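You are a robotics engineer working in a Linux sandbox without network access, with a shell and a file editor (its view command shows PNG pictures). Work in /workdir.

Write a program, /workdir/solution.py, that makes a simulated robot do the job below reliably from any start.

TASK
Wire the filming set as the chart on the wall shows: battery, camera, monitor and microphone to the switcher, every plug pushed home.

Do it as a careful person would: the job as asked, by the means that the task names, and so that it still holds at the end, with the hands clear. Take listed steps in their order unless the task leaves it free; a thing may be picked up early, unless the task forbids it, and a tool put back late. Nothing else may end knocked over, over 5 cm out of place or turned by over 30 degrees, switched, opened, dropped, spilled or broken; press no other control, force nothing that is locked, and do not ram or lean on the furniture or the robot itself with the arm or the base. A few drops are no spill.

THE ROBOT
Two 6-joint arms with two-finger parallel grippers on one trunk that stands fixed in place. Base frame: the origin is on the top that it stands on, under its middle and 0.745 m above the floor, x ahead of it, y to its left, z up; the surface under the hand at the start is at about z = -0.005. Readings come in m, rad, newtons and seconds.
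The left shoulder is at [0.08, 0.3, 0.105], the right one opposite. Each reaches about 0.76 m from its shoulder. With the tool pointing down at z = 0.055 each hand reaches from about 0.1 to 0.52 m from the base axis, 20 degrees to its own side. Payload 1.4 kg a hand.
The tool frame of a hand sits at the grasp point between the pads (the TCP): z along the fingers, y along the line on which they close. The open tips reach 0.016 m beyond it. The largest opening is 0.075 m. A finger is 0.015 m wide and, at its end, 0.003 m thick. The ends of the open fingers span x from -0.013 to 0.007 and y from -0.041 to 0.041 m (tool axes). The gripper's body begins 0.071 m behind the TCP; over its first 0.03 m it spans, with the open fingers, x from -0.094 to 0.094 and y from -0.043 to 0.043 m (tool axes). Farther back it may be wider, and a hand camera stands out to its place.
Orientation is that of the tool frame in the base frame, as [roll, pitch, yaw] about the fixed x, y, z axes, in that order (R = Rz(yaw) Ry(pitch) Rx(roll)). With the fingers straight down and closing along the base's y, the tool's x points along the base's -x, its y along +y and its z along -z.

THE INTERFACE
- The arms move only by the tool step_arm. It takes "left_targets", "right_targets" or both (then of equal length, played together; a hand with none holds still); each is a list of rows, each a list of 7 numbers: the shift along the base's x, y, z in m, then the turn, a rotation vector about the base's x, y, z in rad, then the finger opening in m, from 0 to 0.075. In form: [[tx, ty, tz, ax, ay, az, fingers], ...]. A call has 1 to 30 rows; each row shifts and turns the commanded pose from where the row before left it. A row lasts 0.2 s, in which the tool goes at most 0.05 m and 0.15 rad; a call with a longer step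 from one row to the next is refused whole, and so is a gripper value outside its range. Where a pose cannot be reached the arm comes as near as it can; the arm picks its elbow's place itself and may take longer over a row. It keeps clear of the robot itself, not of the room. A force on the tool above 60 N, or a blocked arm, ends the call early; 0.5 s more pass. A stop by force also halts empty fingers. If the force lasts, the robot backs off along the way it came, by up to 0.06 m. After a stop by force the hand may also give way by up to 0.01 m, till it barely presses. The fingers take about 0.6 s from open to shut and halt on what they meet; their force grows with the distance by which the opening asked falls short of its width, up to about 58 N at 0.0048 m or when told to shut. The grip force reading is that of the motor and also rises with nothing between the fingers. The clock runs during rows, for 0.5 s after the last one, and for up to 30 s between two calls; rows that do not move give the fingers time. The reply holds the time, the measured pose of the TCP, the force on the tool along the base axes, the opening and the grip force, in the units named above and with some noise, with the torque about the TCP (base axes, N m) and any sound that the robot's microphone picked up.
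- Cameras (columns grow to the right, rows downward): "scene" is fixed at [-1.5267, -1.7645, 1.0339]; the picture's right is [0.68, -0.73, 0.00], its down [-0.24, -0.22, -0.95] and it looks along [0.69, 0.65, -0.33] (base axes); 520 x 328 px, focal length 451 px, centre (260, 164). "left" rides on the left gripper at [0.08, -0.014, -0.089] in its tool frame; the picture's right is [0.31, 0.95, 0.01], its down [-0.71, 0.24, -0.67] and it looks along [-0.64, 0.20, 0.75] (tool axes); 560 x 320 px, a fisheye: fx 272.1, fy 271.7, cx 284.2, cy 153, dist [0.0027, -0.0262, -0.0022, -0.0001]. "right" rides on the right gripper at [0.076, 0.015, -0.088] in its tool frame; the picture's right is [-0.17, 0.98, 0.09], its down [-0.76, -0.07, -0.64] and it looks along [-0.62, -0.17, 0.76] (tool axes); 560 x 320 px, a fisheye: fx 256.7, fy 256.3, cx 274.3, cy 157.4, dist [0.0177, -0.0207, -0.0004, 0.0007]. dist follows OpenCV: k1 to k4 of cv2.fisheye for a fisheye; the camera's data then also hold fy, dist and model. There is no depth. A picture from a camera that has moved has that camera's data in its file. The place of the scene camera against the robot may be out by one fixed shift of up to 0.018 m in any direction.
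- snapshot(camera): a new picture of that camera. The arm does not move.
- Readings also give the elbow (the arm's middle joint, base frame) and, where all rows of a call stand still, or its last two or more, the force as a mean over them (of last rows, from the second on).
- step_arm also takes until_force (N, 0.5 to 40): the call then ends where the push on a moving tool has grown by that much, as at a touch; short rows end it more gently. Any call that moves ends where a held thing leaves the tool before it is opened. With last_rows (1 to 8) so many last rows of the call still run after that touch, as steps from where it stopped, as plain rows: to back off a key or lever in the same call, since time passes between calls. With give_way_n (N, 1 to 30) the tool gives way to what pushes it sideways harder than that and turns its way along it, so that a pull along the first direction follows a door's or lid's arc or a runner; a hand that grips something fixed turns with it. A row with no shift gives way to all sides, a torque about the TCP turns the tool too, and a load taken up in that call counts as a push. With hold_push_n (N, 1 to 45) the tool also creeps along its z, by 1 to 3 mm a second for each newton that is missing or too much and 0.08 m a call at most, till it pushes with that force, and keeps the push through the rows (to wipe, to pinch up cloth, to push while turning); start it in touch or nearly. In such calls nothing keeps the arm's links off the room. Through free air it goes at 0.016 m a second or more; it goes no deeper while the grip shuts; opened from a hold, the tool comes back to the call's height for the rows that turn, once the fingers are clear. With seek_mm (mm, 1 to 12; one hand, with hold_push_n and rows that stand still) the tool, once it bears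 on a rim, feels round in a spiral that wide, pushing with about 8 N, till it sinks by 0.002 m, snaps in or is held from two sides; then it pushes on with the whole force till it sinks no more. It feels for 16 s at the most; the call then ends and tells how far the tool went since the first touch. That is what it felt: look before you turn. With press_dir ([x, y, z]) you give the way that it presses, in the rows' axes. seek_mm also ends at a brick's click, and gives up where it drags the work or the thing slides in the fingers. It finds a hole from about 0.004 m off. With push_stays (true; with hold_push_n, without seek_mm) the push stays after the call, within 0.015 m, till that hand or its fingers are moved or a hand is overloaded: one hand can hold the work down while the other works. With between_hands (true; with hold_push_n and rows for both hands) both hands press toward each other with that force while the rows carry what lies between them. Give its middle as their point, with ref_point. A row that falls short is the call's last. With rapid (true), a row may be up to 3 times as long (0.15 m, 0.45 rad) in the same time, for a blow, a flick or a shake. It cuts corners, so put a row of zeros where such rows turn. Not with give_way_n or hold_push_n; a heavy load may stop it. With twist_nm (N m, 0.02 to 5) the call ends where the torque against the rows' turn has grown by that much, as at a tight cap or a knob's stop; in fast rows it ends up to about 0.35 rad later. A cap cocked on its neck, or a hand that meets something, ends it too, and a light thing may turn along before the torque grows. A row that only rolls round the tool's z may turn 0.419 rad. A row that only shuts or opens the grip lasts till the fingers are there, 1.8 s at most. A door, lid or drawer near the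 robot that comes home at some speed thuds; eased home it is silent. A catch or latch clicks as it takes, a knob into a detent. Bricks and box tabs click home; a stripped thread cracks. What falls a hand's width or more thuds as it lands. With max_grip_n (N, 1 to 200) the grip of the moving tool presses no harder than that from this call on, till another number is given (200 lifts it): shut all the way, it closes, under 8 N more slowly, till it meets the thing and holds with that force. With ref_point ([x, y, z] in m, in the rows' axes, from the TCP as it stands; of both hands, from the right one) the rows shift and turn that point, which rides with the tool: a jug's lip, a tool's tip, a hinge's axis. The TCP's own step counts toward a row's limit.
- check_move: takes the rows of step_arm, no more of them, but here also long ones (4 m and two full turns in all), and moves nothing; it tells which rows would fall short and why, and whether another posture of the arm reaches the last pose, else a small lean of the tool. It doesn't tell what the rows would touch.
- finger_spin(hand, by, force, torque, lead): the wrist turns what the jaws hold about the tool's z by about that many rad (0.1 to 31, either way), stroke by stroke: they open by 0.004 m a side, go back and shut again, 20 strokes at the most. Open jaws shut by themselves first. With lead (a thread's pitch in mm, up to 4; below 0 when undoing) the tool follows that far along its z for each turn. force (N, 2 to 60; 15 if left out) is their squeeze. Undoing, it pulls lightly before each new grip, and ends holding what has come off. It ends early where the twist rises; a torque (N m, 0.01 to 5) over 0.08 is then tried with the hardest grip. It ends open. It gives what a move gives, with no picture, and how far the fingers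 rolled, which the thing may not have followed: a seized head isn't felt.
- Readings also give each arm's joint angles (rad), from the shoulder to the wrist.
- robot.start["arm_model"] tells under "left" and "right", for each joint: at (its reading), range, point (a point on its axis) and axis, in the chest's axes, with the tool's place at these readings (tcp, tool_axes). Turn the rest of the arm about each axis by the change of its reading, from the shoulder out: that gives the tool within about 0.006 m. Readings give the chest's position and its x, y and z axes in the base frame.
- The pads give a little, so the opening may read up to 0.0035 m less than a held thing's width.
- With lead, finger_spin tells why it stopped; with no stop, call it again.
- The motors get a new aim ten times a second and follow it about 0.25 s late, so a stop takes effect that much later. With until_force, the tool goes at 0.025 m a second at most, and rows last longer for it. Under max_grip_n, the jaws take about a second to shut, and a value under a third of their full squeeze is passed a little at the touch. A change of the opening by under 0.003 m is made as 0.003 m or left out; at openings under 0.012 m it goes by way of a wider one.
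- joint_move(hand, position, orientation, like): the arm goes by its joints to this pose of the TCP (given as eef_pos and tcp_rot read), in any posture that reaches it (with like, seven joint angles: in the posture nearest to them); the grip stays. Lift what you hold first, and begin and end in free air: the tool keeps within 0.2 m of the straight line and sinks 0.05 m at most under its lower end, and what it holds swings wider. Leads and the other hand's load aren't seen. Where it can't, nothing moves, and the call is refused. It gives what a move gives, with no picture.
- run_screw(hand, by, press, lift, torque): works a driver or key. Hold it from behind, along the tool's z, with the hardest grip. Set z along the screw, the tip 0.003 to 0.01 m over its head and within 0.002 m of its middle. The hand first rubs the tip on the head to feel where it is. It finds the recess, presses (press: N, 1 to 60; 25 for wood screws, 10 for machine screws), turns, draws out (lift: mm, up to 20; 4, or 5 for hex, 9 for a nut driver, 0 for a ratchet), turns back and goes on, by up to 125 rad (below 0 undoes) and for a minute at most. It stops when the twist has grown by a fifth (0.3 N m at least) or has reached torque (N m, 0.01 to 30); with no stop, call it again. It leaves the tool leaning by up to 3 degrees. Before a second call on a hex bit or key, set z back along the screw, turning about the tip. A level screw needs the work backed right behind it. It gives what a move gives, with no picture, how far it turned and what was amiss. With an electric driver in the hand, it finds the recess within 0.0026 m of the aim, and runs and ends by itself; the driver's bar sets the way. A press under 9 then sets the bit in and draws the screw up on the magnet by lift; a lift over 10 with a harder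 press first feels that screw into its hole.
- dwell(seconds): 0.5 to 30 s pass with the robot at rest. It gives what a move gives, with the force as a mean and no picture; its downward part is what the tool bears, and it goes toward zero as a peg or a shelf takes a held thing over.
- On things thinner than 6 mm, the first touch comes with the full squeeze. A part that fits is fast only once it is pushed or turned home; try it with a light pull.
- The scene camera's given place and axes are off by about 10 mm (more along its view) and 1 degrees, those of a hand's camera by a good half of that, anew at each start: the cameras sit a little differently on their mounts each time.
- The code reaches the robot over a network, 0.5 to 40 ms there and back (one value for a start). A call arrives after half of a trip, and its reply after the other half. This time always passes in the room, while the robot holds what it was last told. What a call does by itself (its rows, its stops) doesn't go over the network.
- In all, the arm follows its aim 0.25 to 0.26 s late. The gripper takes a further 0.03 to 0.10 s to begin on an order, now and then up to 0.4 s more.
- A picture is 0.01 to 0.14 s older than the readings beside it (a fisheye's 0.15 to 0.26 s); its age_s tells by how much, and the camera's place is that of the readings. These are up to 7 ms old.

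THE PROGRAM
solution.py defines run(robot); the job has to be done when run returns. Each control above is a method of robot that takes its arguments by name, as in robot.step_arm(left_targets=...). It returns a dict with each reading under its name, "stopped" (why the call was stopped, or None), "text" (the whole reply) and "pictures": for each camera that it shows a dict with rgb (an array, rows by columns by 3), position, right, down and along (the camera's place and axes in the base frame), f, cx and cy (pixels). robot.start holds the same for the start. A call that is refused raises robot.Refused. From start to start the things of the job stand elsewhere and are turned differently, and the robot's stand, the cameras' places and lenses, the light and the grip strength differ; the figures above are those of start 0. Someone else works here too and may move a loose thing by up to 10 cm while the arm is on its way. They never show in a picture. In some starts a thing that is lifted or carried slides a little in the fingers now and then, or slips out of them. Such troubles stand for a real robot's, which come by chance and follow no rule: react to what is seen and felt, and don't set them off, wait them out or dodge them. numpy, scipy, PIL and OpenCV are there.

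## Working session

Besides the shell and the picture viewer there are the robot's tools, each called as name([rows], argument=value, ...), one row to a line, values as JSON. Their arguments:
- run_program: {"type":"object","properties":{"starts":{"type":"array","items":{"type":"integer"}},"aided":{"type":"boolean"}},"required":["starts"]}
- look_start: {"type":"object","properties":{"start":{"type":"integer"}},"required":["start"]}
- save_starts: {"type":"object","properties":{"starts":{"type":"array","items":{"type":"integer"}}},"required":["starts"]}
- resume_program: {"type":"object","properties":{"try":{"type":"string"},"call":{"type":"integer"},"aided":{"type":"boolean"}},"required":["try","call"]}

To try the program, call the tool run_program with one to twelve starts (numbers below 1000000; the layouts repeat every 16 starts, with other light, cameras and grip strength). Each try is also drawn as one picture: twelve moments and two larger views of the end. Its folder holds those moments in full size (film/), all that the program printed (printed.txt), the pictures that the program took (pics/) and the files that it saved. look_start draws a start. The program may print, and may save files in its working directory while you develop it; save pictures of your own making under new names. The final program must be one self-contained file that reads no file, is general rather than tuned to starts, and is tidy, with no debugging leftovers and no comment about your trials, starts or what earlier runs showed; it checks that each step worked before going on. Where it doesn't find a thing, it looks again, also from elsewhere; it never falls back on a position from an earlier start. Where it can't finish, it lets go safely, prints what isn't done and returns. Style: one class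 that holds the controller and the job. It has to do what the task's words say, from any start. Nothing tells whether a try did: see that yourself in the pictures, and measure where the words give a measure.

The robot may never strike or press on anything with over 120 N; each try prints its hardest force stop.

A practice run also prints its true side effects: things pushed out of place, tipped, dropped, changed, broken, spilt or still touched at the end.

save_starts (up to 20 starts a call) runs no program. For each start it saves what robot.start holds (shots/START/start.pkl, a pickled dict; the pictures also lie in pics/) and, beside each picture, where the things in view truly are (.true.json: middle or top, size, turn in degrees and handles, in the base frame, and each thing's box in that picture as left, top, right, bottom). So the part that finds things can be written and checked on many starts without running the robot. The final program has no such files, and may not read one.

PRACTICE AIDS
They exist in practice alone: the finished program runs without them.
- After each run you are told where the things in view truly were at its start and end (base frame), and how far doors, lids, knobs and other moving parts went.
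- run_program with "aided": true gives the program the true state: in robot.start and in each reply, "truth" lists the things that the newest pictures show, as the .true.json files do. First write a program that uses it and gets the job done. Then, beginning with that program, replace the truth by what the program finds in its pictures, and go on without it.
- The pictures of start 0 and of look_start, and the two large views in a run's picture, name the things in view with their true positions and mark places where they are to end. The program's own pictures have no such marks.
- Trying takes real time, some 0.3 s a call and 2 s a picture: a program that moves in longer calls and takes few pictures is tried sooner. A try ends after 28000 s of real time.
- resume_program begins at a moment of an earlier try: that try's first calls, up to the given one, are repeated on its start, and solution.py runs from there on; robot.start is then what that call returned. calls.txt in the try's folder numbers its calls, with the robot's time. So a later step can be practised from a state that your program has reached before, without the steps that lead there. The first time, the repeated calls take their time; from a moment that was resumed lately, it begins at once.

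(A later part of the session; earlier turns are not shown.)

```bash
cd /workdir; ls; ls dev runs; wc -l src/*.py; cat src/a_head.py src/b_motion.py
```

```text
dev
pics
runs
shots
solution.py
src
start0
view
dev:
base.py
e1.py
e10.py
e11.py
e12.py
e2.py
e3.py
e4.py
e5.py
e6.py
e7.py
e8.py
e9.py
ed.py
faces.py
feas.py
geo.py
lay.py
layouts.pkl
lg.sh
m_003.pkl
m_004_start12.pkl
m_004_start6.pkl
mk.sh
mont.py
off.py
phys.py
res.py
show.py
t1.py
t10.py
t11.py
t12.py
t13.py
t14.py
t15.py
t16.py
t17.py
t18.py
t19.py
t2.py
t3.py
t4.py
t5.py
t6.py
t7.py
t8.py
t9.py
tr.py
wrap.py
wrap0.py

runs:
002_start8
003_start8
004_start12
004_start6
005_start6
006_start6
007_start6
008_start6
009_start6
010_start6
011_start6
012_start6
013_start12
013_start2
013_start3
014_start6
015_start6
016_start0
016_start1
016_start13
016_start14
016_start15
016_start4
016_start5
016_start7
016_start9
017_start0
017_start2
017_start3
018_start0
018_start10
018_start2
018_start3
019_start0
019_start10
019_start11
019_start2
019_start3
019_start6
020_start3
  144 src/a_head.py
  240 src/b_motion.py
  250 src/c_faces.py
  132 src/d_leads.py
  175 src/e_pick.py
  152 src/f_insert.py
   98 src/h_job.py
    4 src/z_main.py
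 1195 total
"""Wire the filming set: battery, camera, monitor and microphone to the switcher."""
from collections import Counter
from types import SimpleNamespace as Record

import cv2
import numpy as np
from scipy.spatial.transform import Rotation

UP = np.array([0.0, 0.0, 1.0])
SIDE = {'left': 1, 'right': -1}
OTHER = {'left': 'right', 'right': 'left'}

# The arms. A hand's position is that of its toe: the rear corner of the fingertips.
AXES = np.array([[0, 0, 1], [0, 1, 0], [0, 1, 0], [0, 1, 0], [-1, 0, 0], [0, 0, 1]], float)
TOE = np.array([0.0065, 0.0, 0.014])
LINKS = np.array([[0.02, 0, 0], [0, 0, 0.264], [-0.06, 0, 0.245], [0, 0, 0.0741], [0, 0, 0],
                  TOE + [0.0442, 0, 0.1662]])
LOWEST = np.array([-2.583, -1.536, 0.035, -1.536, -1.536, -2.059])
HIGHEST = np.array([2.583, 2.059, 3.054, 1.536, 1.536, 2.059])
STIFFNESS = np.array([170.0, 260.0, 260.0, 14.0, 14.0, 6.0])
# An arm's errors: six joint zeros, the camera's turn and shift on its mount, three sags, the foot's shift.
NO_ERROR = np.zeros(18)
USUAL_ERROR = np.r_[np.zeros(12), 0.037, -0.04, 0.14, 0.002, 0, 0.003]
ERROR_SPREAD = np.r_[0.012, 0.012, 0.014, 0.04, 0.03, 0.035, [0.007] * 3, [0.005] * 3, 0.015, 0.04, 0.07, 0.003, 0.003, 0.004]
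# The readings are about right in the middle of an arm's reach, so its foot makes up for the joint zeros.
FOOT_PER_ZERO = np.array([[0, -0.015, 0.24, 0.254, 0, 0], [-0.29, 0, 0, 0, -0.18, -0.05], [0, 0.27, 0.21, -0.05, 0, 0]])
WIDE = 0.075
# A fingertip's corners, from the toe: the toe, its outside, up the back, the front corner, up the front.
FINGERTIP = np.array([[0, 0, 0], [0, 2, 0], [0, 5.5, -22], [-13, 0, 0], [-22, 0, -12]]) / 1000
# Balls that cover a finger and the rest of the hand: x, y, z in the tool frame, radius (mm).
FINGER_BALLS = np.array([[5, 1.5, 13.5, 2.5], [-5, 1.5, 13.5, 2.5], [3, 3, -2, 4], [-17, 3, -2, 4],
                         [1, 6, -20, 6], [-29, 6, -20, 6], [-41, 8, -34, 8], [-4, 12, -50, 12],
                         [-30, 12, -46, 12], [-53, 11, -48, 11], [-68, 11, -59, 11]]) / 1000
HAND_BALLS = np.array([[-5, 35, -76, 16], [-5, -35, -76, 16], [-66, 35, -76, 16], [-66, -35, -76, 16],
                       [-36, 35, -76, 16], [-36, -35, -76, 16], [-76, 0, -98, 20], [-44, 0, -110, 34],
                       [25, 0, -105, 16], [55, 0, -102, 16]]) / 1000

# The gear, in mm at nominal size. Blocks: from and to behind the face, half width, height.
SOCKET_HEIGHT = 0.041
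GEAR = {
    'switcher': Record(width=254, name_size=11.7, blocks=[(0, 122, 127, 79)],
                       sockets=[(-103.5, 'power', '12 V', 11.7), (-62.1, 'video', 'IN 1', 11.7),
                                (-20.7, 'video', 'IN 2', 11.7), (20.7, 'video', 'OUT', 11.7),
                                (62.1, 'sound', 'MIC', 11.7), (103.5, 'sound', 'PHONES', 7.9)]),
    'battery': Record(width=80, name_size=11.7, blocks=[(0, 122, 40, 118), (20, 102, 8, 148)],
                      sockets=[(0, 'power', '12 V', 11.7)]),
    'camera': Record(width=94, name_size=11.7, blocks=[(0, 122, 47, 68), (0, 20, 20, 129), (20, 110, 42, 146)],
                     sockets=[(0, 'video', 'VIDEO', 10.7)]),
    'monitor': Record(width=100, name_size=11.7, blocks=[(0, 122, 50, 68), (35, 95, 78, 194)],
                      sockets=[(0, 'video', 'VIDEO', 10.7)]),
    'microphone': Record(width=80, name_size=9.5, blocks=[(0, 122, 40, 68), (20, 110, 20, 210)],
                         sockets=[(0, 'sound', 'SOUND', 9.1)]),
}
LETTER_WIDTH = dict.fromkeys('ABCDHNRU', 0.722) | dict.fromkeys('EPSVXY', 0.667) | {
    'G': 0.778, 'I': 0.278, 'L': 0.611, 'M': 0.833, 'O': 0.778, 'T': 0.611, 'W': 0.944, '1': 0.556, '2': 0.556, ' ': 0.278}
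DOTS = 8  # per mm, in the drawings of the faces

# The leads, in mm at nominal size: half sizes of a plug's body, the length of its metal tip, and the mix
# of red, green and blue that brings out its colour.
LEADS = {
    'white': Record(kind='power', half=(13.5, 6.65, 6.65), tip=8.5, tint=(0.33, 0.33, 0.33)),
    'red': Record(kind='video', half=(13.5, 9.85, 6.2), tip=9, tint=(1.6, -2.1, 0.5)),
    'blue': Record(kind='video', half=(13.5, 9.85, 6.2), tip=9, tint=(-0.9, -0.9, 1.8)),
    'yellow': Record(kind='sound', half=(13.5, 6.65, 6.65), tip=28.5, tint=(-0.3, 2.0, -1.7)),
}
GRIP_POINT = np.array([-0.0085, 0.0, -0.005])  # the toe on a held plug, from the middle of its body
TILTS = np.radians([37, 43, 32])
SEAT_SPREAD = np.array([0.003, 0.0005, 0.0015, 0.015, 0.07, 0.01])  # shifts, yaw, rise and roll of a held plug
CORD_REACH = 0.35
PUSHES = (28, 38, 46)  # N, at the most, in one try after another
PROBES = [(0, 0), (0, 1.5), (0, -1.5), (1.5, 0), (-1.5, 0)]  # mm to the left and up

# Poses of the left hand for looking: x, y, z, yaw, tilt. The right hand takes their mirror images.
SURVEY = [(0.2, 0.3, 0.17, 5, 38), (0.19, 0.26, 0.16, -15, 8), (0.2, 0.1, 0.17, -35, 12),
          (0.22, 0.12, 0.13, 15, 38), (0.23, 0.03, 0.13, -30, 40)]
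LOOKOUTS = [(0.22, 0.1, 0.12, -15, 0), (0.22, 0.16, 0.12, -60, 0), (0.22, 0.2, 0.12, 20, -5),
            (0.22, 0.34, 0.12, -60, 8), (0.24, 0.34, 0.12, 65, 0)]
PARKED = (0.16, 0.38, 0.22, 35, 35)
# Close views for the calibration: which piece, counted from the hand's side; yaw, tilt, roll, height.
CLOSE_UPS = [(2, 0, 35, 25, 0.05), (2, 40, 25, -10, 0.06), (2, -50, 45, -20, 0.03), (1, 0, 30, -25, 0.05),
             (1, 30, 45, 10, 0.04), (0, 0, 35, 0, 0.05), (0, -30, 25, 20, 0.05)]


def turn(vector):
    """The rotation matrices of rotation vectors."""
    return Rotation.from_rotvec(vector).as_matrix()


def turn_between(first, second):
    """The rotation vectors, in the base frame, that take one orientation to another."""
    return Rotation.from_matrix(second @ np.swapaxes(first, -1, -2)).as_rotvec()


def ahead(yaw):
    return np.stack([np.cos(yaw), np.sin(yaw), 0.0 * yaw], -1)


def heading(yaw, rise=0.0, roll=0.0):
    """Axes (ahead, left, up) that head along yaw, rolled about that way and then raised."""
    return turn(np.multiply.outer(yaw, UP)) @ turn(np.multiply.outer(roll, [1, 0, 0])) @ turn(np.multiply.outer(rise, [0, -1, 0]))


def attitude(yaw, tilt, roll=0.0):
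    """The orientation of a hand that heads along yaw with its fingers leaning forward by tilt."""
    return heading(yaw, tilt, roll) @ np.diag([-1.0, 1.0, -1.0])


def length(vectors):
    return np.linalg.norm(vectors, axis=-1)


def circle(count):
    angles = np.arange(count) * 2 * np.pi / count
    return np.stack([np.cos(angles), np.sin(angles)], -1)


def grid(*values):
    """All combinations of these values, one to a row."""
    return np.stack(np.meshgrid(*values, indexing='ij'), -1).reshape(-1, len(values))


def climb(score, start, spread, rounds=7, count=300):
    """Random search for the best score, narrowing round the best trials. Returns the score and its place."""
    random = np.random.default_rng(0)
    trials = start + spread * random.uniform(-1, 1, (3 * count, len(spread)))
    for _ in range(rounds):
        scores = score(trials)
        best = trials[np.argsort(-scores)[:20]]
        steps = best[random.integers(20, size=count)] - best[random.integers(20, size=count)]
        trials = np.vstack([best, best[random.integers(8, size=count)] + steps * random.random((count, 1))])
    return scores.max(), best[0]


def fit(misses, start, prior, spread, tolerances):
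    """Gauss-Newton fit near a prior. In each round, misses beyond that round's tolerance count less."""
    x = np.array(start, float)
    for tolerance in tolerances:
        miss = misses(x)
        slopes = np.array([misses(x + step) - miss for step in np.diag(spread) * 1e-3]) * 1e3
        weighted = slopes / (1 + (miss / tolerance) ** 2)
        x -= spread * np.linalg.solve(weighted @ slopes.T + np.eye(len(x)), weighted @ miss + (x - prior) / spread)
    return x


class Wirer:
    """Finds the gear and the leads with the hand cameras and plugs the leads in, one end at a time."""

    def __init__(self, robot):
        self.robot = robot
        self.reading = robot.start
        self.sounds = []
        self.error = {hand: NO_ERROR for hand in SIDE}
        self.grip = {hand: min(0.075, robot.start[hand + '_opening']) for hand in SIDE}
        self.aim = {hand: self.motors(hand) for hand in SIDE}
        self.table, self.scale = -0.005, 1.0
        self.gear = {}
        self.seated = {}
        self.held = None
        self.toes = []
        self.mounts = {hand: self.mount(hand) for hand in SIDE}
        self.drawings = {name: self.draw_face(name) for name in GEAR}

    # ---------------------------------------------------------------- kinematics

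    def foot(self, hand, error):
        error = self.error[hand] if error is None else error
        return [0.06, 0.3 * SIDE[hand], 0.105] + FOOT_PER_ZERO @ error[:6] + error[15:]

    def chain(self, hand, joints, error=None):
        """Toe position, tool orientation, and the joints' points and axes, for one posture or many."""
        point = self.foot(hand, error) + np.zeros(joints.shape[:-1] + (1,))
        frame, points, axes = np.eye(3), [], []
        for i in range(6):
            frame = frame @ turn(joints[..., i, None] * AXES[i])
            points.append(point)
            axes.append(frame @ AXES[i])
            point = point + frame @ LINKS[i]
        return point, frame, np.stack(points, -2), np.stack(axes, -2)

    def posture(self, hand, toe, frame, error=None):
        """The joint angles for one pose or many; NaN where a pose is too far away."""
        wrist = toe - frame @ LINKS[5] - self.foot(hand, error)
        q1 = np.arctan2(wrist[..., 1], wrist[..., 0])
        local = turn(-q1[..., None] * UP) @ frame
        pitch = np.arctan2(local[..., 0, 2], local[..., 2, 2]) % (2 * np.pi)
        out = length(wrist[..., :2]) - LINKS[0, 0] - LINKS[3, 2] * np.sin(pitch)
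        high = wrist[..., 2] - LINKS[3, 2] * np.cos(pitch)
        upper, fore = length(LINKS[1]), length(LINKS[2])
        cosine = (out ** 2 + high ** 2 - upper ** 2 - fore ** 2) / (2 * upper * fore)
        bend = np.arccos(np.where(np.abs(cosine) <= 1, cosine, np.nan))
        q2 = np.arctan2(out, high) - np.arctan2(fore * np.sin(bend), upper + fore * np.cos(bend))
        q3 = bend - np.arctan2(LINKS[2, 0], LINKS[2, 2])
        return np.stack([q1, q2, q3, pitch - q2 - q3, np.arcsin(np.clip(local[..., 1, 2], -1, 1)),
                         np.arctan2(local[..., 1, 0], local[..., 1, 1])], -1)

    def offsets(self, hand, joints, error=None):
        """By how much the joints truly differ from the motors' readings: zero errors and sag."""
        error = self.error[hand] if error is None else error
        _, frame, points, axes = self.chain(hand, joints)
        weight = points[..., 5:, :] + 0.05 * frame[..., None, :, 2]
        lever = np.sum(np.cross(weight - points, -UP) * axes, -1)
        return error[:6] + lever * np.r_[0, error[12], error[12], error[13], error[14], 0]

    def motors(self, hand):
        frame = Rotation.from_euler('xyz', self.reading[hand + '_tcp_rot']).as_matrix()
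        return self.posture(hand, self.reading[hand + '_eef_pos'] + frame @ TOE, frame, NO_ERROR)

    def joints(self, hand):
        motors = self.motors(hand)
        return motors + self.offsets(hand, motors)

    def pose(self, hand):
        return self.chain(hand, self.joints(hand))[:2]

    def leeway(self, hand, joints):
        """How far (rad) postures stay from the joints' ends and from a stretched elbow."""
        motors = joints - self.error[hand][:6]
        room = np.minimum(np.minimum(motors - LOWEST, HIGHEST - motors).min(-1), motors[..., 2] - 0.45)
        return np.nan_to_num(room, nan=-1.0)

    # ---------------------------------------------------------------- keeping clear

    def balls(self, hand, joints, opening):
        """Centres and radii of balls that cover the hand and the forearm."""
        toe, frame, points, axes = self.chain(hand, joints)
        finger = FINGER_BALLS + [0, opening / 2, 0, 0]
        own = np.vstack([finger, finger * [1, -1, 1, 1], HAND_BALLS, [0.088, -0.017 * SIDE[hand], -0.099, 0.016]])
        elbow, wrist, knuckle = points[..., 2, :], points[..., 3, :], points[..., 4, :]
        arm = [knuckle, knuckle + 0.05 * axes[..., 4, :]] + [wrist + t * (elbow - wrist) for t in np.linspace(0, 1, 5)]
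        centres = toe[..., None, :] + (own[:, :3] - TOE) @ np.swapaxes(frame, -1, -2)
        return np.concatenate([centres, np.stack(arm, -2)], -2), np.r_[own[:, 3], [0.04] * 2, [0.05] * 5]

    def blocks(self, names):
        """Upright boxes round pieces of gear: middle, half sizes and yaw."""
        boxes = []
        for name in names:
            place = self.gear[name]
            for front, back, half, top in np.array(GEAR[name].blocks) * self.scale / 1000:
                middle = np.r_[place[:2], self.table + top / 2] + ahead(place[3]) * (front + back) / 2
                boxes.append([*middle, (back - front) / 2, half, top / 2, place[3]])
        return boxes

    def obstacles(self, but=None):
        boxes = [[0, 0, 0.04, 0.045, 0.045, 0.06, 0], [-0.01, 0, 0.3, 0.025, 0.025, 0.3, 0]]
        for side in SIDE.values():
            boxes += [[0.06, 0.3 * side, 0, 0.038, 0.1, 0.02, 0], [0.068, 0.3 * side, 0.07, 0.044, 0.042, 0.08, 0]]
        for name, label in self.seated:
            yaw = self.gear[name][3]
            boxes.append([*(self.socket(name, label) - 0.02 * ahead(yaw)), 0.02, 0.01, 0.007, yaw])
        return np.array(boxes + self.blocks(name for name in self.gear if name != but))

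    @staticmethod
    def distances(points, boxes):
        """The distances from points to boxes; the last axis runs over the boxes."""
        d = points[..., None, :] - boxes[:, :3]
        cos, sin = np.cos(boxes[:, 6]), np.sin(boxes[:, 6])
        out = np.abs(np.stack([d[..., 0] * cos + d[..., 1] * sin, d[..., 1] * cos - d[..., 0] * sin, d[..., 2]], -1))
        out -= boxes[:, 3:6]
        return length(np.maximum(out, 0)) + np.minimum(out.max(-1), 0)

    def clearance(self, hand, joints, opening, but=None, other_arm=True):
        """The gap between the arm in these postures and the gear, the seated plugs and the robot."""
        centres, radii = self.balls(hand, joints, opening)
        gap = (self.distances(centres, self.obstacles(but)).min(-1) - radii).min(-1)
        if other_arm:
            others, sizes = self.balls(OTHER[hand], self.joints(OTHER[hand]), self.grip[OTHER[hand]])
            gap = np.minimum(gap, (length(centres[..., None, :] - others) - sizes - radii[:, None]).min((-1, -2)) - 0.02)
        return gap

    # ---------------------------------------------------------------- moving

    def drive(self, hand, path, still=0, **options):
        """Send the motors through these angles, from where they were last told to be."""
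        toes, frames, _, _ = self.chain(hand, np.vstack([self.aim[hand], *path]))
        tcps = toes - frames @ TOE
        steps = [[*(tcps[i + 1] - tcps[i]), *turn_between(frames[i], frames[i + 1])] for i in range(len(path))]
        rows = [[*map(float, step), float(self.grip[hand])] for step in steps + [[0] * 6] * still]
        for first in range(0, len(rows), 30):
            self.reading = self.robot.step_arm(**{hand + '_targets': rows[first:first + 30]}, **options)
            self.sounds.append(str(self.reading.get('heard', '')))
            if self.reading['stopped']:
                self.aim[hand] = self.motors(hand)
                return False
        if len(path):
            self.aim[hand] = path[-1]
        return True

    def follow(self, hand, path, still=0, **options):
        """Move through free air along true joint angles."""
        self.aim[hand] = self.motors(hand)
        motors = path - self.offsets(hand, path - self.error[hand][:6])
        return self.drive(hand, np.clip(motors, LOWEST + 0.01, HIGHEST - 0.01), still, **options)

    def straight(self, hand, start, goal, step):
        """The postures on the toe's straight line between two postures, without the first."""
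        (toe, end), (frame, last), _, _ = self.chain(hand, np.array([start, goal]))
        spin = turn_between(frame, last)
        count = int(max(length(end - toe) / step, length(spin) / 0.12)) + 1
        share = np.arange(1, count + 1)[:, None] / count
        return self.posture(hand, toe + share * (end - toe), turn(share * spin) @ frame)

    def swing(self, hand, start, goal, step):
        """The postures between two postures as the joints turn evenly, without the first."""
        toes, frames, _, _ = self.chain(hand, np.linspace(start, goal, 11))
        count = int(10 * max(length(np.diff(toes, axis=0)).max() / step,
                             length(turn_between(frames[:-1], frames[1:])).max() / 0.12)) + 1
        return np.linspace(start, goal, count + 1)[1:]

    def route(self, hand, goal, step, tether=None):
        """A clear path to a posture, high above the leads. A tether (point, radius) keeps it within a cord's reach."""
        start, opening = self.joints(hand), max(self.grip[hand], self.reading[hand + '_opening'])
        ends = np.array([start, goal])
        toes, frames, _, _ = self.chain(hand, ends)
        end_gaps = self.clearance(hand, ends, opening)
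        end_room = min(0.03, self.leeway(hand, ends).min() - 0.005)
        if end_gaps[1] < -0.002 and self.clearance(hand, goal, self.grip[hand]) < -0.002:
            return None

        def clear(path):
            if self.leeway(hand, path).min() < end_room or np.abs(np.diff(path, axis=0)).max(initial=0) > 0.5:
                return False
            way = self.chain(hand, path)[0]
            if tether and length(way - tether[0]).max() > max(tether[1], length(toes - tether[0]).max() + 0.005):
                return False
            spans = length((way[:, None] - toes)[..., :2])
            centres, radii = self.balls(hand, path, opening)
            floor = np.minimum(self.table + 0.06, (toes[:, 2] - 0.02 + 0.3 * np.maximum(spans - 0.04, 0)).min(1))
            wanted = np.minimum(0.02, (end_gaps - 0.003 + 0.1 * spans).min(1))
            return np.all((centres[..., 2] - radii).min(1) > floor) and np.all(self.clearance(hand, path, opening) > wanted)

        lift = np.clip(self.table + 0.1 - toes[:, 2:], 0, 0.5 * length(toes[1, :2] - toes[0, :2]))
        raised = self.posture(hand, toes + lift * (0.5 * UP - 0.6 * frames[..., 2]), frames)
        raised = np.where(self.leeway(hand, raised)[:, None] > end_room, raised, ends)
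        random = np.random.default_rng(0)
        for attempt in range(400):
            spread, leg = 0.1 + attempt / 600, self.swing if attempt else self.straight
            stops = [start, raised[0], raised[1], goal]
            if attempt > 1:
                stops[1:3] = [start + (goal - start) * share + random.normal([0, -spread, 0, 0, 0, 0], spread)
                              for share in ([0.5], [0.1, 0.9])[attempt % 2]]
            if clear(path := np.vstack([leg(hand, a, b, step) for a, b in zip(stops, stops[1:])])):
                return path
        return None

    def travel(self, hand, toe, frame, step=0.04, tether=None, still=1):
        """Go to a pose round whatever is in the way. Tells whether the hand got there."""
        goal = self.posture(hand, np.asarray(toe, float), frame)
        path = self.route(hand, goal, step, tether) if self.leeway(hand, goal) > 0 else None
        return path is not None and self.follow(hand, path, still) and length(self.pose(hand)[0] - toe) < 0.025

    def shift(self, hand, toe, frame, step=0.02, still=0, **options):
        """Go straight to a pose nearby, as far as the arm reaches. Tells whether the hand got there."""
        goal = self.posture(hand, np.asarray(toe, float), frame)
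        if np.isnan(goal).any():
            return False
        path = self.straight(hand, self.joints(hand), goal, step)
        return not np.isnan(path).any() and self.follow(hand, path, still, **options)

    def settle(self, hand, toe, frame, tolerance=0.0005, tries=5):
        """Correct the hand's pose until the soft joints have truly brought it there."""
        for _ in range(tries):
            if length(self.pose(hand)[0] - toe) < tolerance:
                break
            if not self.shift(hand, toe, frame, still=1):
                return False
        return True

    def room(self, hand, toes, frames, opening, but=None):
        """The gap that the arm has round it in these poses; below zero where it can't take them."""
        joints = self.posture(hand, toes, frames)
        leeway = self.leeway(hand, joints)
        gap = self.clearance(hand, np.nan_to_num(joints), opening, but, other_arm=False)
        return np.minimum(gap, (leeway - 0.01) * 0.2)

    def fingers(self, hand, opening):
        self.grip[hand] = opening
        self.drive(hand, [], still=2)
        return self.reading[hand + '_opening']

    def socket(self, name, label):
        place = self.gear[name]
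        across = next(socket[0] for socket in GEAR[name].sockets if socket[2] == label)
        return place[:3] + ahead(place[3] - np.pi / 2) * across * self.scale / 1000
```

```bash
cd /workdir; cat src/c_faces.py src/d_leads.py
```

```text
    # ---------------------------------------------------------------- cameras

    @staticmethod
    def camera_axes(picture):
        return Rotation.from_matrix(np.stack([picture['right'], picture['down'], picture['along']], 1)).as_matrix()

    def mount(self, hand):
        """Where a camera is said to sit on its hand."""
        picture, (toe, frame) = self.robot.start['pictures'][hand], self.pose(hand)
        return (picture['position'] - toe) @ frame, frame.T @ self.camera_axes(picture)

    def look(self, hand):
        picture = self.robot.snapshot(camera=hand)['pictures'][hand]
        offset, axes = self.mounts[hand]
        frame = self.camera_axes(picture) @ axes.T
        rgb = cv2.GaussianBlur(np.asarray(picture['rgb'], np.float32), (0, 0), 0.5)
        return Record(hand=hand, rgb=rgb, grey=rgb.min(2), opening=self.reading[hand + '_opening'],
                      motors=self.posture(hand, picture['position'] - frame @ offset, frame, NO_ERROR),
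                      focal=np.array([picture['f'], picture['fy']]), centre=np.array([picture['cx'], picture['cy']]),
                      bend=np.r_[picture['dist'][::-1], 1], marks={}, paints={},
                      other_arm=self.balls(OTHER[hand], self.joints(OTHER[hand]), self.grip[OTHER[hand]]))

    def eye(self, view, error=None):
        """The true place and axes of the camera that took a view."""
        error = self.error[view.hand] if error is None else error
        toe, frame, _, _ = self.chain(view.hand, view.motors + self.offsets(view.hand, view.motors, error), error)
        offset, axes = self.eye_on_hand(view.hand, error)
        return toe + frame @ offset, frame @ axes

    def eye_on_hand(self, hand, error=None):
        error = self.error[hand] if error is None else error
        return self.mounts[hand][0] + error[9:12], turn(error[6:9]) @ self.mounts[hand][1]

    @staticmethod
    def project(view, eye, points):
        local = (points - eye[0]) @ eye[1]
        aside = np.hypot(local[..., 0], local[..., 1]) + 1e-12
        angle = np.arctan2(aside, local[..., 2])
        return view.centre + view.focal * local[..., :2] * (angle * np.polyval(view.bend, angle ** 2) / aside)[..., None]

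    @staticmethod
    def rays(view, eye, pixels):
        flat = (pixels - view.centre) / view.focal
        angle = radius = length(flat) + 1e-12
        for _ in range(8):
            angle = np.minimum(radius / np.polyval(view.bend, angle ** 2), 1.6)
        return np.concatenate([flat * (np.sin(angle) / radius)[..., None], np.cos(angle)[..., None]], -1) @ eye[1].T

    @staticmethod
    def sample(image, pixels):
        rows = pixels.astype(np.float32).reshape(len(pixels), -1, 2)
        return cv2.remap(image, rows, None, cv2.INTER_CUBIC).reshape(pixels.shape[:-1] + image.shape[2:])

    # ---------------------------------------------------------------- finding the gear by its printed faces

    @staticmethod
    def draw_text(sheet, text, x, y, size, ink):
        """Write text centred on (x, y), all in mm. Returns where each letter begins and ends."""
        x -= size * sum(LETTER_WIDTH[letter] for letter in text) / 2
        stroke, spans = 0.135 * size, []
        for letter in text:
            width = LETTER_WIDTH[letter] * size
            if letter != ' ':
                rows, columns = np.nonzero(cv2.putText(np.zeros((200, 200), np.uint8), letter, (20, 170), 0, 5, 255))
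                inner = width - stroke - size * (0.02 if letter in 'AVWYT' else 0.11)
                xs = x + width / 2 + (columns - (columns.min() + columns.max()) / 2) / max(np.ptp(columns), 1) * inner
                ys = y + (rows - (rows.min() + rows.max()) / 2) / np.ptp(rows) * (0.7 * size - stroke)
                for dot in zip(xs * DOTS, ys * DOTS):
                    cv2.circle(sheet, (int(dot[0]), int(dot[1])), int(stroke * DOTS / 2), ink, -1)
                spans.append((x, x + width))
            x += width
        return np.array(spans)

    def draw_face(self, name):
        """A drawing of a face, centred on its row of sockets, and its landmarks: x, y, half width, half height."""
        gear, middle = GEAR[name], GEAR[name].width // 2 + 20
        sheet, marks = np.zeros((100 * DOTS, 2 * middle * DOTS), np.float32), []
        x, y = np.meshgrid((np.arange(sheet.shape[1]) + 0.5) / DOTS - middle, (np.arange(100 * DOTS) + 0.5) / DOTS - 50)
        texts = [(name.upper(), 0, 24.5, gear.name_size, 0.55)]
        for across, kind, label, size in gear.sockets:
            half = 12 if kind == 'video' else 8
            hole = ((np.abs(x - across) < 7.3) & (np.abs(y) < 2.8) if kind == 'video'
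                    else np.hypot(x - across, y) < (3 if kind == 'power' else 3.5))
            sheet[(np.abs(x - across) < half) & (np.abs(y) < 8) & ~hole] = 0.8
            marks.append((across, 0, half + 2.5, 10.5))
            texts.append((label, across, -15.8, size, 1.0))
        for text, across, down, size, ink in texts:
            spans = self.draw_text(sheet, text, middle + across, 50 + down, size, ink) - middle
            marks += [((part[0, 0] + part[-1, 1]) / 2, down, (part[-1, 1] - part[0, 0]) / 2 + 0.5, 0.35 * size + 2)
                      for part in np.array_split(spans, len(spans) // 2)]
        return Record(sheet=cv2.resize(sheet, None, fx=2 / DOTS, fy=2 / DOTS, interpolation=cv2.INTER_AREA),
                      marks=np.array(marks), middle=middle)

    def on_face(self, place, x, y, scale=None):
        """Base points of a face's points, x to the right and y down (mm)."""
        x, y = np.asarray(x)[..., None], np.asarray(y)[..., None]
        return place[:3] + (scale or self.scale) / 1000 * (x * ahead(place[3] - np.pi / 2) - y * UP)

    def match_marks(self, view, eye, name, place, reach):
        """Find a face's landmarks within reach (mm) of where they should be: x, y, column, row, score."""
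        drawing, found, slack = self.drawings[name], [], int(2 * reach)
        x, y = np.meshgrid(np.arange(0.25 - drawing.middle, drawing.middle, 0.5), np.arange(-49.75, 50, 0.5))
        pixels = self.project(view, eye, self.on_face(place, x, y))
        image, mid = self.sample(view.grey, pixels), 2 * drawing.middle
        blur = np.minimum(6, 1 / length(pixels[[100, 101], [mid + 1, mid]] - pixels[100, mid]))
        model = cv2.GaussianBlur(drawing.sheet, (0, 0), sigmaX=blur[0], sigmaY=blur[1])
        for across, down, half_x, half_y in drawing.marks:
            x0, x1 = int(mid + 2 * (across - half_x)), int(mid + 2 * (across + half_x)) + 1
            y0, y1 = int(100 + 2 * (down - half_y)), int(100 + 2 * (down + half_y)) + 1
            score = cv2.matchTemplate(image[y0 - slack:y1 + slack, x0 - slack:x1 + slack], model[y0:y1, x0:x1],
                                      cv2.TM_CCOEFF_NORMED)
            _, best, _, (i, j) = cv2.minMaxLoc(score)
            if best > 0.75 and 0 < min(i, j) and max(i, j) < 2 * slack:
                di, dj = ((b - a) / (2 * (2 * best - a - b) + 1e-9)
                          for a, b in (score[j, [i - 1, i + 1]], score[[j - 1, j + 1], i]))
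                point = self.on_face(place, across + (i + di - slack) / 2, down + (j + dj - slack) / 2)
                found.append([across, down, *self.project(view, eye, point), best])
        return np.reshape(found, (-1, 5))

    def read_face(self, view, name, place):
        """The landmarks of a face that shows about where place puts it, and its place by them; or None."""
        eye = first = self.eye(view)
        to_face = place[:3] - eye[0]
        if (length(to_face) > 0.48 or to_face @ ahead(place[3]) < 0.4 * length(to_face)
                or to_face @ eye[1][:, 2] < 0.4 * length(to_face)):
            return None

        def moved(change):
            spin = turn(change[:3])
            return place[:3] - spin @ to_face + change[3:], spin @ first[1]

        def misses(change):
            return self.project(view, moved(change), self.on_face(place, *marks[:, :2].T)) - marks[:, 2:4]

        change = np.zeros(6)
        for reach in (5, 4, 2.5, 2):
            marks = self.match_marks(view, eye, name, place, reach)
            if len(marks) < 3:
                return None
            change = fit(lambda c: misses(c).ravel() / 0.3, change, 0, np.r_[0.04, 0.04, 0.2, [0.02] * 3], (20, 6, 2, 2))
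            eye = moved(change)
        marks = marks[length(misses(change)) < 1.2]
        if len(marks) < 4 or np.ptp(marks[:, 1]) < 10:
            return None
        return marks, place - np.r_[change[3:], change[2]]

    @staticmethod
    def detail(image):
        """The fine detail of an image, with strong contrasts evened out."""
        image = cv2.GaussianBlur(image, (0, 0), 0.7) - cv2.GaussianBlur(image, (0, 0), 4)
        return image / np.sqrt(cv2.GaussianBlur(image ** 2, (0, 0), 8) + 25)

    def search_faces(self, view, names):
        """Scan upright planes of all bearings and distances for faces. Returns the best guesses for each."""
        eye, models, guesses = self.eye(view), {}, {name: [] for name in names}
        for name in names:
            sheet, mid = cv2.GaussianBlur(self.drawings[name].sheet, (0, 0), 2), 2 * self.drawings[name].middle
            models[name] = self.detail(cv2.resize(sheet[1:199, mid - 99:mid + 99], (66, 66), interpolation=cv2.INTER_AREA))[18:55, 9:57]
        for yaw in np.radians(np.arange(-105, 106, 15)):
            for distance in 0.11 * 1.09 ** np.arange(16):
                half = min(1900 * distance, 1000 * np.sqrt(0.47 ** 2 - distance ** 2))
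                plane = np.r_[(eye[0] + distance * ahead(yaw))[:2], self.table + SOCKET_HEIGHT, yaw]
                xs, ys = np.arange(-half, half, 1.5), np.arange(-62, 73, 1.5)
                xs = xs[np.all(np.abs(self.project(view, eye, self.on_face(plane, xs, 0)) - view.centre) < [280, 190], 1)]
                if len(xs) < 50:
                    continue
                image = self.detail(self.sample(view.grey, self.project(view, eye, self.on_face(plane, *np.meshgrid(xs, ys)))))
                energy = np.sqrt(cv2.matchTemplate(image ** 2 + 0.02, np.ones((37, 48), np.float32), cv2.TM_CCORR))
                for name, model in models.items():
                    scores = cv2.matchTemplate(image, model / np.linalg.norm(model), cv2.TM_CCORR) / energy
                    _, score, _, (i, j) = cv2.minMaxLoc(scores)
                    guesses[name].append([score, *self.on_face(plane, xs[i] + 35.25, ys[j] + 21.75), yaw])
        return {name: [np.array(guess[1:]) for guess in sorted(rows, reverse=True)[:4] if guess[0] > 0.45]
                for name, rows in guesses.items()}

    def discover(self, views, names):
        """Search views for these pieces of gear; a face goes to the piece whose drawing fits it best."""
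        sightings = []
        for view in views:
            for name, guesses in self.search_faces(view, names).items():
                for marks, place in filter(None, (self.read_face(view, name, guess) for guess in guesses)):
                    sightings.append((marks[:, 4].sum() / len(self.drawings[name].marks), name, place))
        found = []
        for quality, name, place in sorted(sightings, key=lambda sighting: -sighting[0]):
            others = self.blocks(other for other in self.gear if other in found or other not in names)
            taken = others and self.distances(place[:3] + 0.05 * ahead(place[3]), np.array(others)).min() < 0.015
            if name not in found and not taken and quality > (0.55 if name == 'switcher' else 0.7):
                self.gear[name] = place
                found.append(name)
        return found

    def find_toes(self, hand, views):
        """The pixels of the open fingers' toes: where the fingertips' edges show in all these views."""
        views = [view for view in views if view.hand == hand]
        slopes = np.array([np.gradient(np.log(view.rgb.mean(2) + 10))[::-1] for view in views])
        toes = []
        for side in (1, -1):
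            corners = self.project(views[0], self.eye_on_hand(hand), (FINGERTIP + [0, WIDE / 2, 0]) * [1, side, 1])
            left, top = corners[0].astype(int) - 60
            score = np.zeros((120, 120), np.float32)
            for a, b in corners[[[0, 1], [1, 2], [0, 3], [3, 4]]] - corners[0]:
                across = np.array([b[1] - a[1], a[0] - b[0]]) / length(b - a)
                edge = np.mean(np.tensordot(across, slopes, (0, 1)) ** 2 / (np.sum(slopes ** 2, 1) + 0.05 ** 2) ** 0.7, 0)
                for point in np.linspace(a, b, int(length(b - a)) + 2):
                    score += cv2.getRectSubPix(edge.astype(np.float32), (120, 120), point + [left + 59.5, top + 59.5])
            best = cv2.minMaxLoc(cv2.resize(score, None, fx=4, fy=4, interpolation=cv2.INTER_CUBIC))[3]
            toes.append((np.array(best) - 1.5) / 4 + [left, top])
        return np.array(toes)

    def calibrate(self, views):
        """Fit the arms' and cameras' errors, the gear's places and the scale to all landmarks in these views."""
        for view in views:
            for name, place in self.gear.items():
                if name not in view.marks and (reading := self.track(view, name, place)):
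                    view.marks[name] = reading[0]
        views, names = [view for view in views if view.marks], list(self.gear)
        places = np.ravel([self.gear[name][[0, 1, 3]] for name in names])

        def unpack(x):
            return (dict(zip(SIDE, x[:36].reshape(2, 18))),
                    {name: np.r_[a, b, x[36], yaw] for name, (a, b, yaw) in zip(names, x[38:].reshape(-1, 3))})

        def misses(x):
            (errors, gear), rows = unpack(x), []
            for view in views:
                eye = self.eye(view, errors[view.hand])
                for name, marks in view.marks.items():
                    rows.append(self.project(view, eye, self.on_face(gear[name], *marks[:, :2].T, x[37])) - marks[:, 2:4])
            for view, toes in self.toes:
                tips = np.array([[0, WIDE / 2, 0], [0, -WIDE / 2, 0]])
                rows.append(self.project(view, self.eye_on_hand(view.hand, errors[view.hand]), tips) - toes)
            return np.concatenate(rows).ravel() / 0.7

        x = fit(misses, np.r_[*self.error.values(), self.table + SOCKET_HEIGHT * self.scale, self.scale, places],
                np.r_[USUAL_ERROR, USUAL_ERROR, 0.036, 1, places],
                np.r_[ERROR_SPREAD, ERROR_SPREAD, 0.01, 0.05, [0.1, 0.1, 1] * len(names)], (100, 20, 5, 2, 1.5, 1.5))
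        self.error, self.gear = unpack(x)
        self.table, self.scale = x[36] - SOCKET_HEIGHT * x[37], x[37]
        return misses(x)

    def track(self, view, name, place):
        """Read a face that stands within a few centimetres of place."""
        eye, drawing = self.eye(view), self.drawings[name]
        xs, ys = np.arange(-drawing.middle - 29.5, drawing.middle + 30), np.arange(-69.5, 70)
        image = self.detail(self.sample(view.grey, self.project(view, eye, self.on_face(place, *np.meshgrid(xs, ys)))))
        model = self.detail(cv2.resize(drawing.sheet, None, fx=0.5, fy=0.5, interpolation=cv2.INTER_AREA))
        i, j = cv2.minMaxLoc(cv2.matchTemplate(image, cv2.GaussianBlur(model, (0, 0), 1)[26:-16, 22:-22], cv2.TM_CCORR))[3]
        reading = self.read_face(view, name, np.r_[self.on_face(place, i - 52, j - 46), place[3]])
        return reading if reading and len(reading[0]) > 0.35 * len(drawing.marks) else None

    # ---------------------------------------------------------------- finding the leads

    def cover(self, view, eye, solids):
        """The pixels that convex solids cover, each given by points on its surface."""
        mask = np.zeros(view.grey.shape, np.uint8)
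        for points in solids:
            points = points[(points - eye[0]) @ eye[1][:, 2] > 0.25 * length(points - eye[0])]
            if len(points):
                cv2.fillConvexPoly(mask, cv2.convexHull(self.project(view, eye, points).round().astype(np.int32)), 1)
        return mask > 0

    @staticmethod
    def skin(centres, radii):
        ways = grid(*[[-1, -0.001, 1]] * 3)
        return (centres[:, None] + radii[:, None, None] * ways / length(ways)[:, None]).reshape(-1, 3)

    @staticmethod
    def lattice(box, count, margin=0.0):
        return box[:3] + grid(*[np.linspace(-1, 1, count)] * 3) * (box[3:6] + margin) @ turn(-UP * box[6])

    def finger_cover(self, view, sides=(1, -1), margin=0.0015):
        finger = self.skin(FINGER_BALLS[:, :3] - TOE + [0, view.opening / 2, 0], FINGER_BALLS[:, 3] + margin)
        return self.cover(view, self.eye_on_hand(view.hand), [finger * [1, side, 1] for side in sides])

    def paint(self, view):
        """Work out where a view shows the table, and how much each pixel there looks like each lead."""
        if view.paints:
            return view.paints
        eye, solids = self.eye(view), []
        rays = self.rays(view, eye, np.stack(np.meshgrid(*map(np.arange, view.grey.shape[::-1])), -1))
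        view.ranges = (eye[0][2] - self.table - 0.006) / np.maximum(-rays[..., 2], 1e-3)
        view.ground = eye[0] + rays * view.ranges[..., None]
        for boxes, lowest in ((self.obstacles(), 0.012), (self.blocks({'battery'} & set(self.gear)), 0)):
            solids += [np.maximum(self.lattice(np.array(box), 5, 0.003), [-1, -1, self.table + lowest]) for box in boxes]
        centres, radii = view.other_arm
        solids += [self.skin(centres[part], radii[part]) for part in np.split(np.arange(len(radii)), [11, 22, 35])]
        bare = ((view.ranges < 0.55) & (rays[..., 2] < -0.3) & (cv2.erode(view.rgb.max(2), np.ones((5, 5))) > 12)
                & ~self.cover(view, eye, solids) & ~self.finger_cover(view))
        view.bare = bare.astype(np.float32)
        rgb = view.rgb / (np.median(view.rgb[bare], 0) if bare.any() else 128)
        view.tones = {colour: rgb @ np.float32(lead.tint) for colour, lead in LEADS.items()}
        for colour, tone in view.tones.items():
            view.paints[colour] = np.clip(4 * tone / (rgb.max(2) + 0.15) - 0.8, 0, 1) * bare
        light = usual = rgb.min(2)
        filled = np.where(bare, np.maximum(light, 0.85), cv2.dilate(light * bare, np.ones((9, 9))))
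        for size in (91, 61, 41, 27, 19):
            wide = cv2.morphologyEx(filled, cv2.MORPH_OPEN, np.ones((size, size)))
            usual = np.where(size > np.minimum(0.028 * view.focal[0] / view.ranges, 90), wide, usual)
        usual = np.maximum(1.06 * usual, cv2.medianBlur(np.uint8(np.where(bare, 100 * light.clip(0.85, 2.5), 100)), 61) / np.float32(100))
        step = np.maximum(cv2.dilate(light, np.ones((5, 5))) / usual - 1, 0.28)
        coloured = cv2.dilate(sum(view.paints.values()) - view.paints['white'], np.ones((3, 3)))
        view.tones['white'] = 1.5 * np.where(coloured > 0.3, 1.1 * usual, light)
        view.paints['white'] = np.clip(2 * (light / usual - 1) / step - 0.5, 0, 1) * bare
        return view.paints

    def plug_shape(self, colour):
        """Points on the edges of a plug's body: x towards its tip, y to the left, z up."""
        half = np.array(LEADS[colour].half)
        if LEADS[colour].kind == 'video':
            signs, ways = grid(*[[-1, 1]] * 3), grid(*[[0, 1]] * 3)[1:]
            points = signs[:, None] * (half - 1.8 + 1.8 * ways / length(ways)[:, None])
        else:
            points = half * np.array([np.c_[np.full(24, end), circle(24)] for end in (-1, 1)])
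        return points.reshape(-1, 3) * self.scale / 1000

    def outline(self, view, eye, points, count):
        """Pixels along the outlines of sets of points, with their outward normals and the length each stands for."""
        pixels = self.project(view, eye, points)
        corners = np.take_along_axis(pixels, np.argmax(pixels @ circle(24).T, -2)[..., None], -2)[..., None, :]
        sides = np.roll(corners, -1, -3) - corners
        spans = length(sides) + 1e-9
        return corners + sides * (np.arange(count)[:, None] + 0.5) / count, sides[..., ::-1] * [1, -1] / spans[..., None], spans / count

    def plug_score(self, view, colour, places):
        """How well the outlines of plugs that lie at these places (x, y, yaw) fit a view, from 0 to 1."""
        eye, paint, tone = self.eye(view), self.paint(view)[colour], view.tones[colour]
        middles = np.c_[places[:, :2], np.full(len(places), self.table + 0.0065)][:, None]
        pixels, normals, spans = self.outline(view, eye, middles + self.plug_shape(colour) @ turn(-places[:, 2:] * UP), 4)
        normals *= max(1.2, 0.0008 * view.focal[0] / length(middles[0, 0] - eye[0]))
        step = self.sample(tone, pixels - normals) - self.sample(tone, pixels + normals)
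        inward = self.project(view, eye, middles + 0.003 * UP)[:, None] - pixels
        filled = self.sample(paint, pixels + inward * (0.55 if colour == 'white' else 0.3))
        return np.average(np.mean(step / np.hypot(step, 0.15) - 0.5 * (1 - filled), 2), 1, spans[..., 0])

    def trace(self, view, colour, place):
        """Follow the cord from a plug for as long as it shows: x, y and the yaw back to the plug, every 10 mm."""
        eye, paints = self.eye(view), self.paint(view)
        hidden = np.maximum(1 - view.bare, sum(paints.values()) - paints[colour])
        point, yaw = np.r_[place[:2], self.table + 0.004] - 0.015 * ahead(place[2]), place[2]
        cord, bends, blind = [], np.radians(np.arange(-40, 41, 4)), 0
        while blind < 4 and len(cord) < 40:
            line = point - np.linspace(0.006, 0.018, 5)[:, None, None] * ahead(yaw + bends)
            flank = np.cross(line - eye[0], ahead(yaw + bends))
            flank *= 0.007 / length(flank)[..., None]
            middle, *flanks = (self.sample(paints[colour], self.project(view, eye, line + side * flank)) for side in (0, 1, -1))
            seen = (middle - np.maximum(*flanks)).mean(0)
            best = np.argmax(np.convolve(seen, [0.1, 0.25, 0.3, 0.25, 0.1], 'same') - 0.2 * np.abs(bends))
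            if seen[best] + self.sample(hidden, self.project(view, eye, line[:, best])).mean() < 0.3:
                break
            yaw += bends[best]
            point = point - 0.01 * ahead(yaw)
            blind = 0 if seen[best] > 0.45 else blind + 1
            if not blind:
                cord.append([*point[:2], yaw])
        return np.reshape(cord, (-1, 3))

    def find_plugs(self, view, colour):
        """The plugs of this colour that lie on the table in a view, the clearest first."""
        paint, plugs = self.paint(view)[colour], []
        depth = cv2.distanceTransform((paint > 0.5).astype(np.uint8), cv2.DIST_L2, 5) * view.ranges / view.focal[0]
        for _ in range(25):
            pixel = np.unravel_index(np.argmax(depth), depth.shape)
            if depth[pixel] < (0.003 if colour == 'white' else 0.004):
                break
            middle = view.ground[pixel]
            depth[length(view.ground - middle) < 0.02] = 0
            score, place = climb(lambda places: self.plug_score(view, colour, places),
                                 np.r_[middle[:2], 0], np.array([0.008, 0.008, np.pi]), count=120)
            cord, place = max(((self.trace(view, colour, way), way) for way in (place, place + [0, 0, np.pi])),
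                              key=lambda pair: len(pair[0]))
            if score > 0.6 and len(cord) >= 2:
                score += 0.01 * min(len(cord), 6) - 0.6 * max(view.ranges[pixel] - 0.3, 0)
                plugs.append(Record(colour=colour, place=place, score=score, view=view, cord=cord))
        return self.distinct(plugs)

    @staticmethod
    def distinct(plugs):
        kept = []
        for plug in sorted(plugs, key=lambda plug: -plug.score):
            if all(length(plug.place[:2] - other.place[:2]) > 0.025 for other in kept):
                kept.append(plug)
        return kept
```

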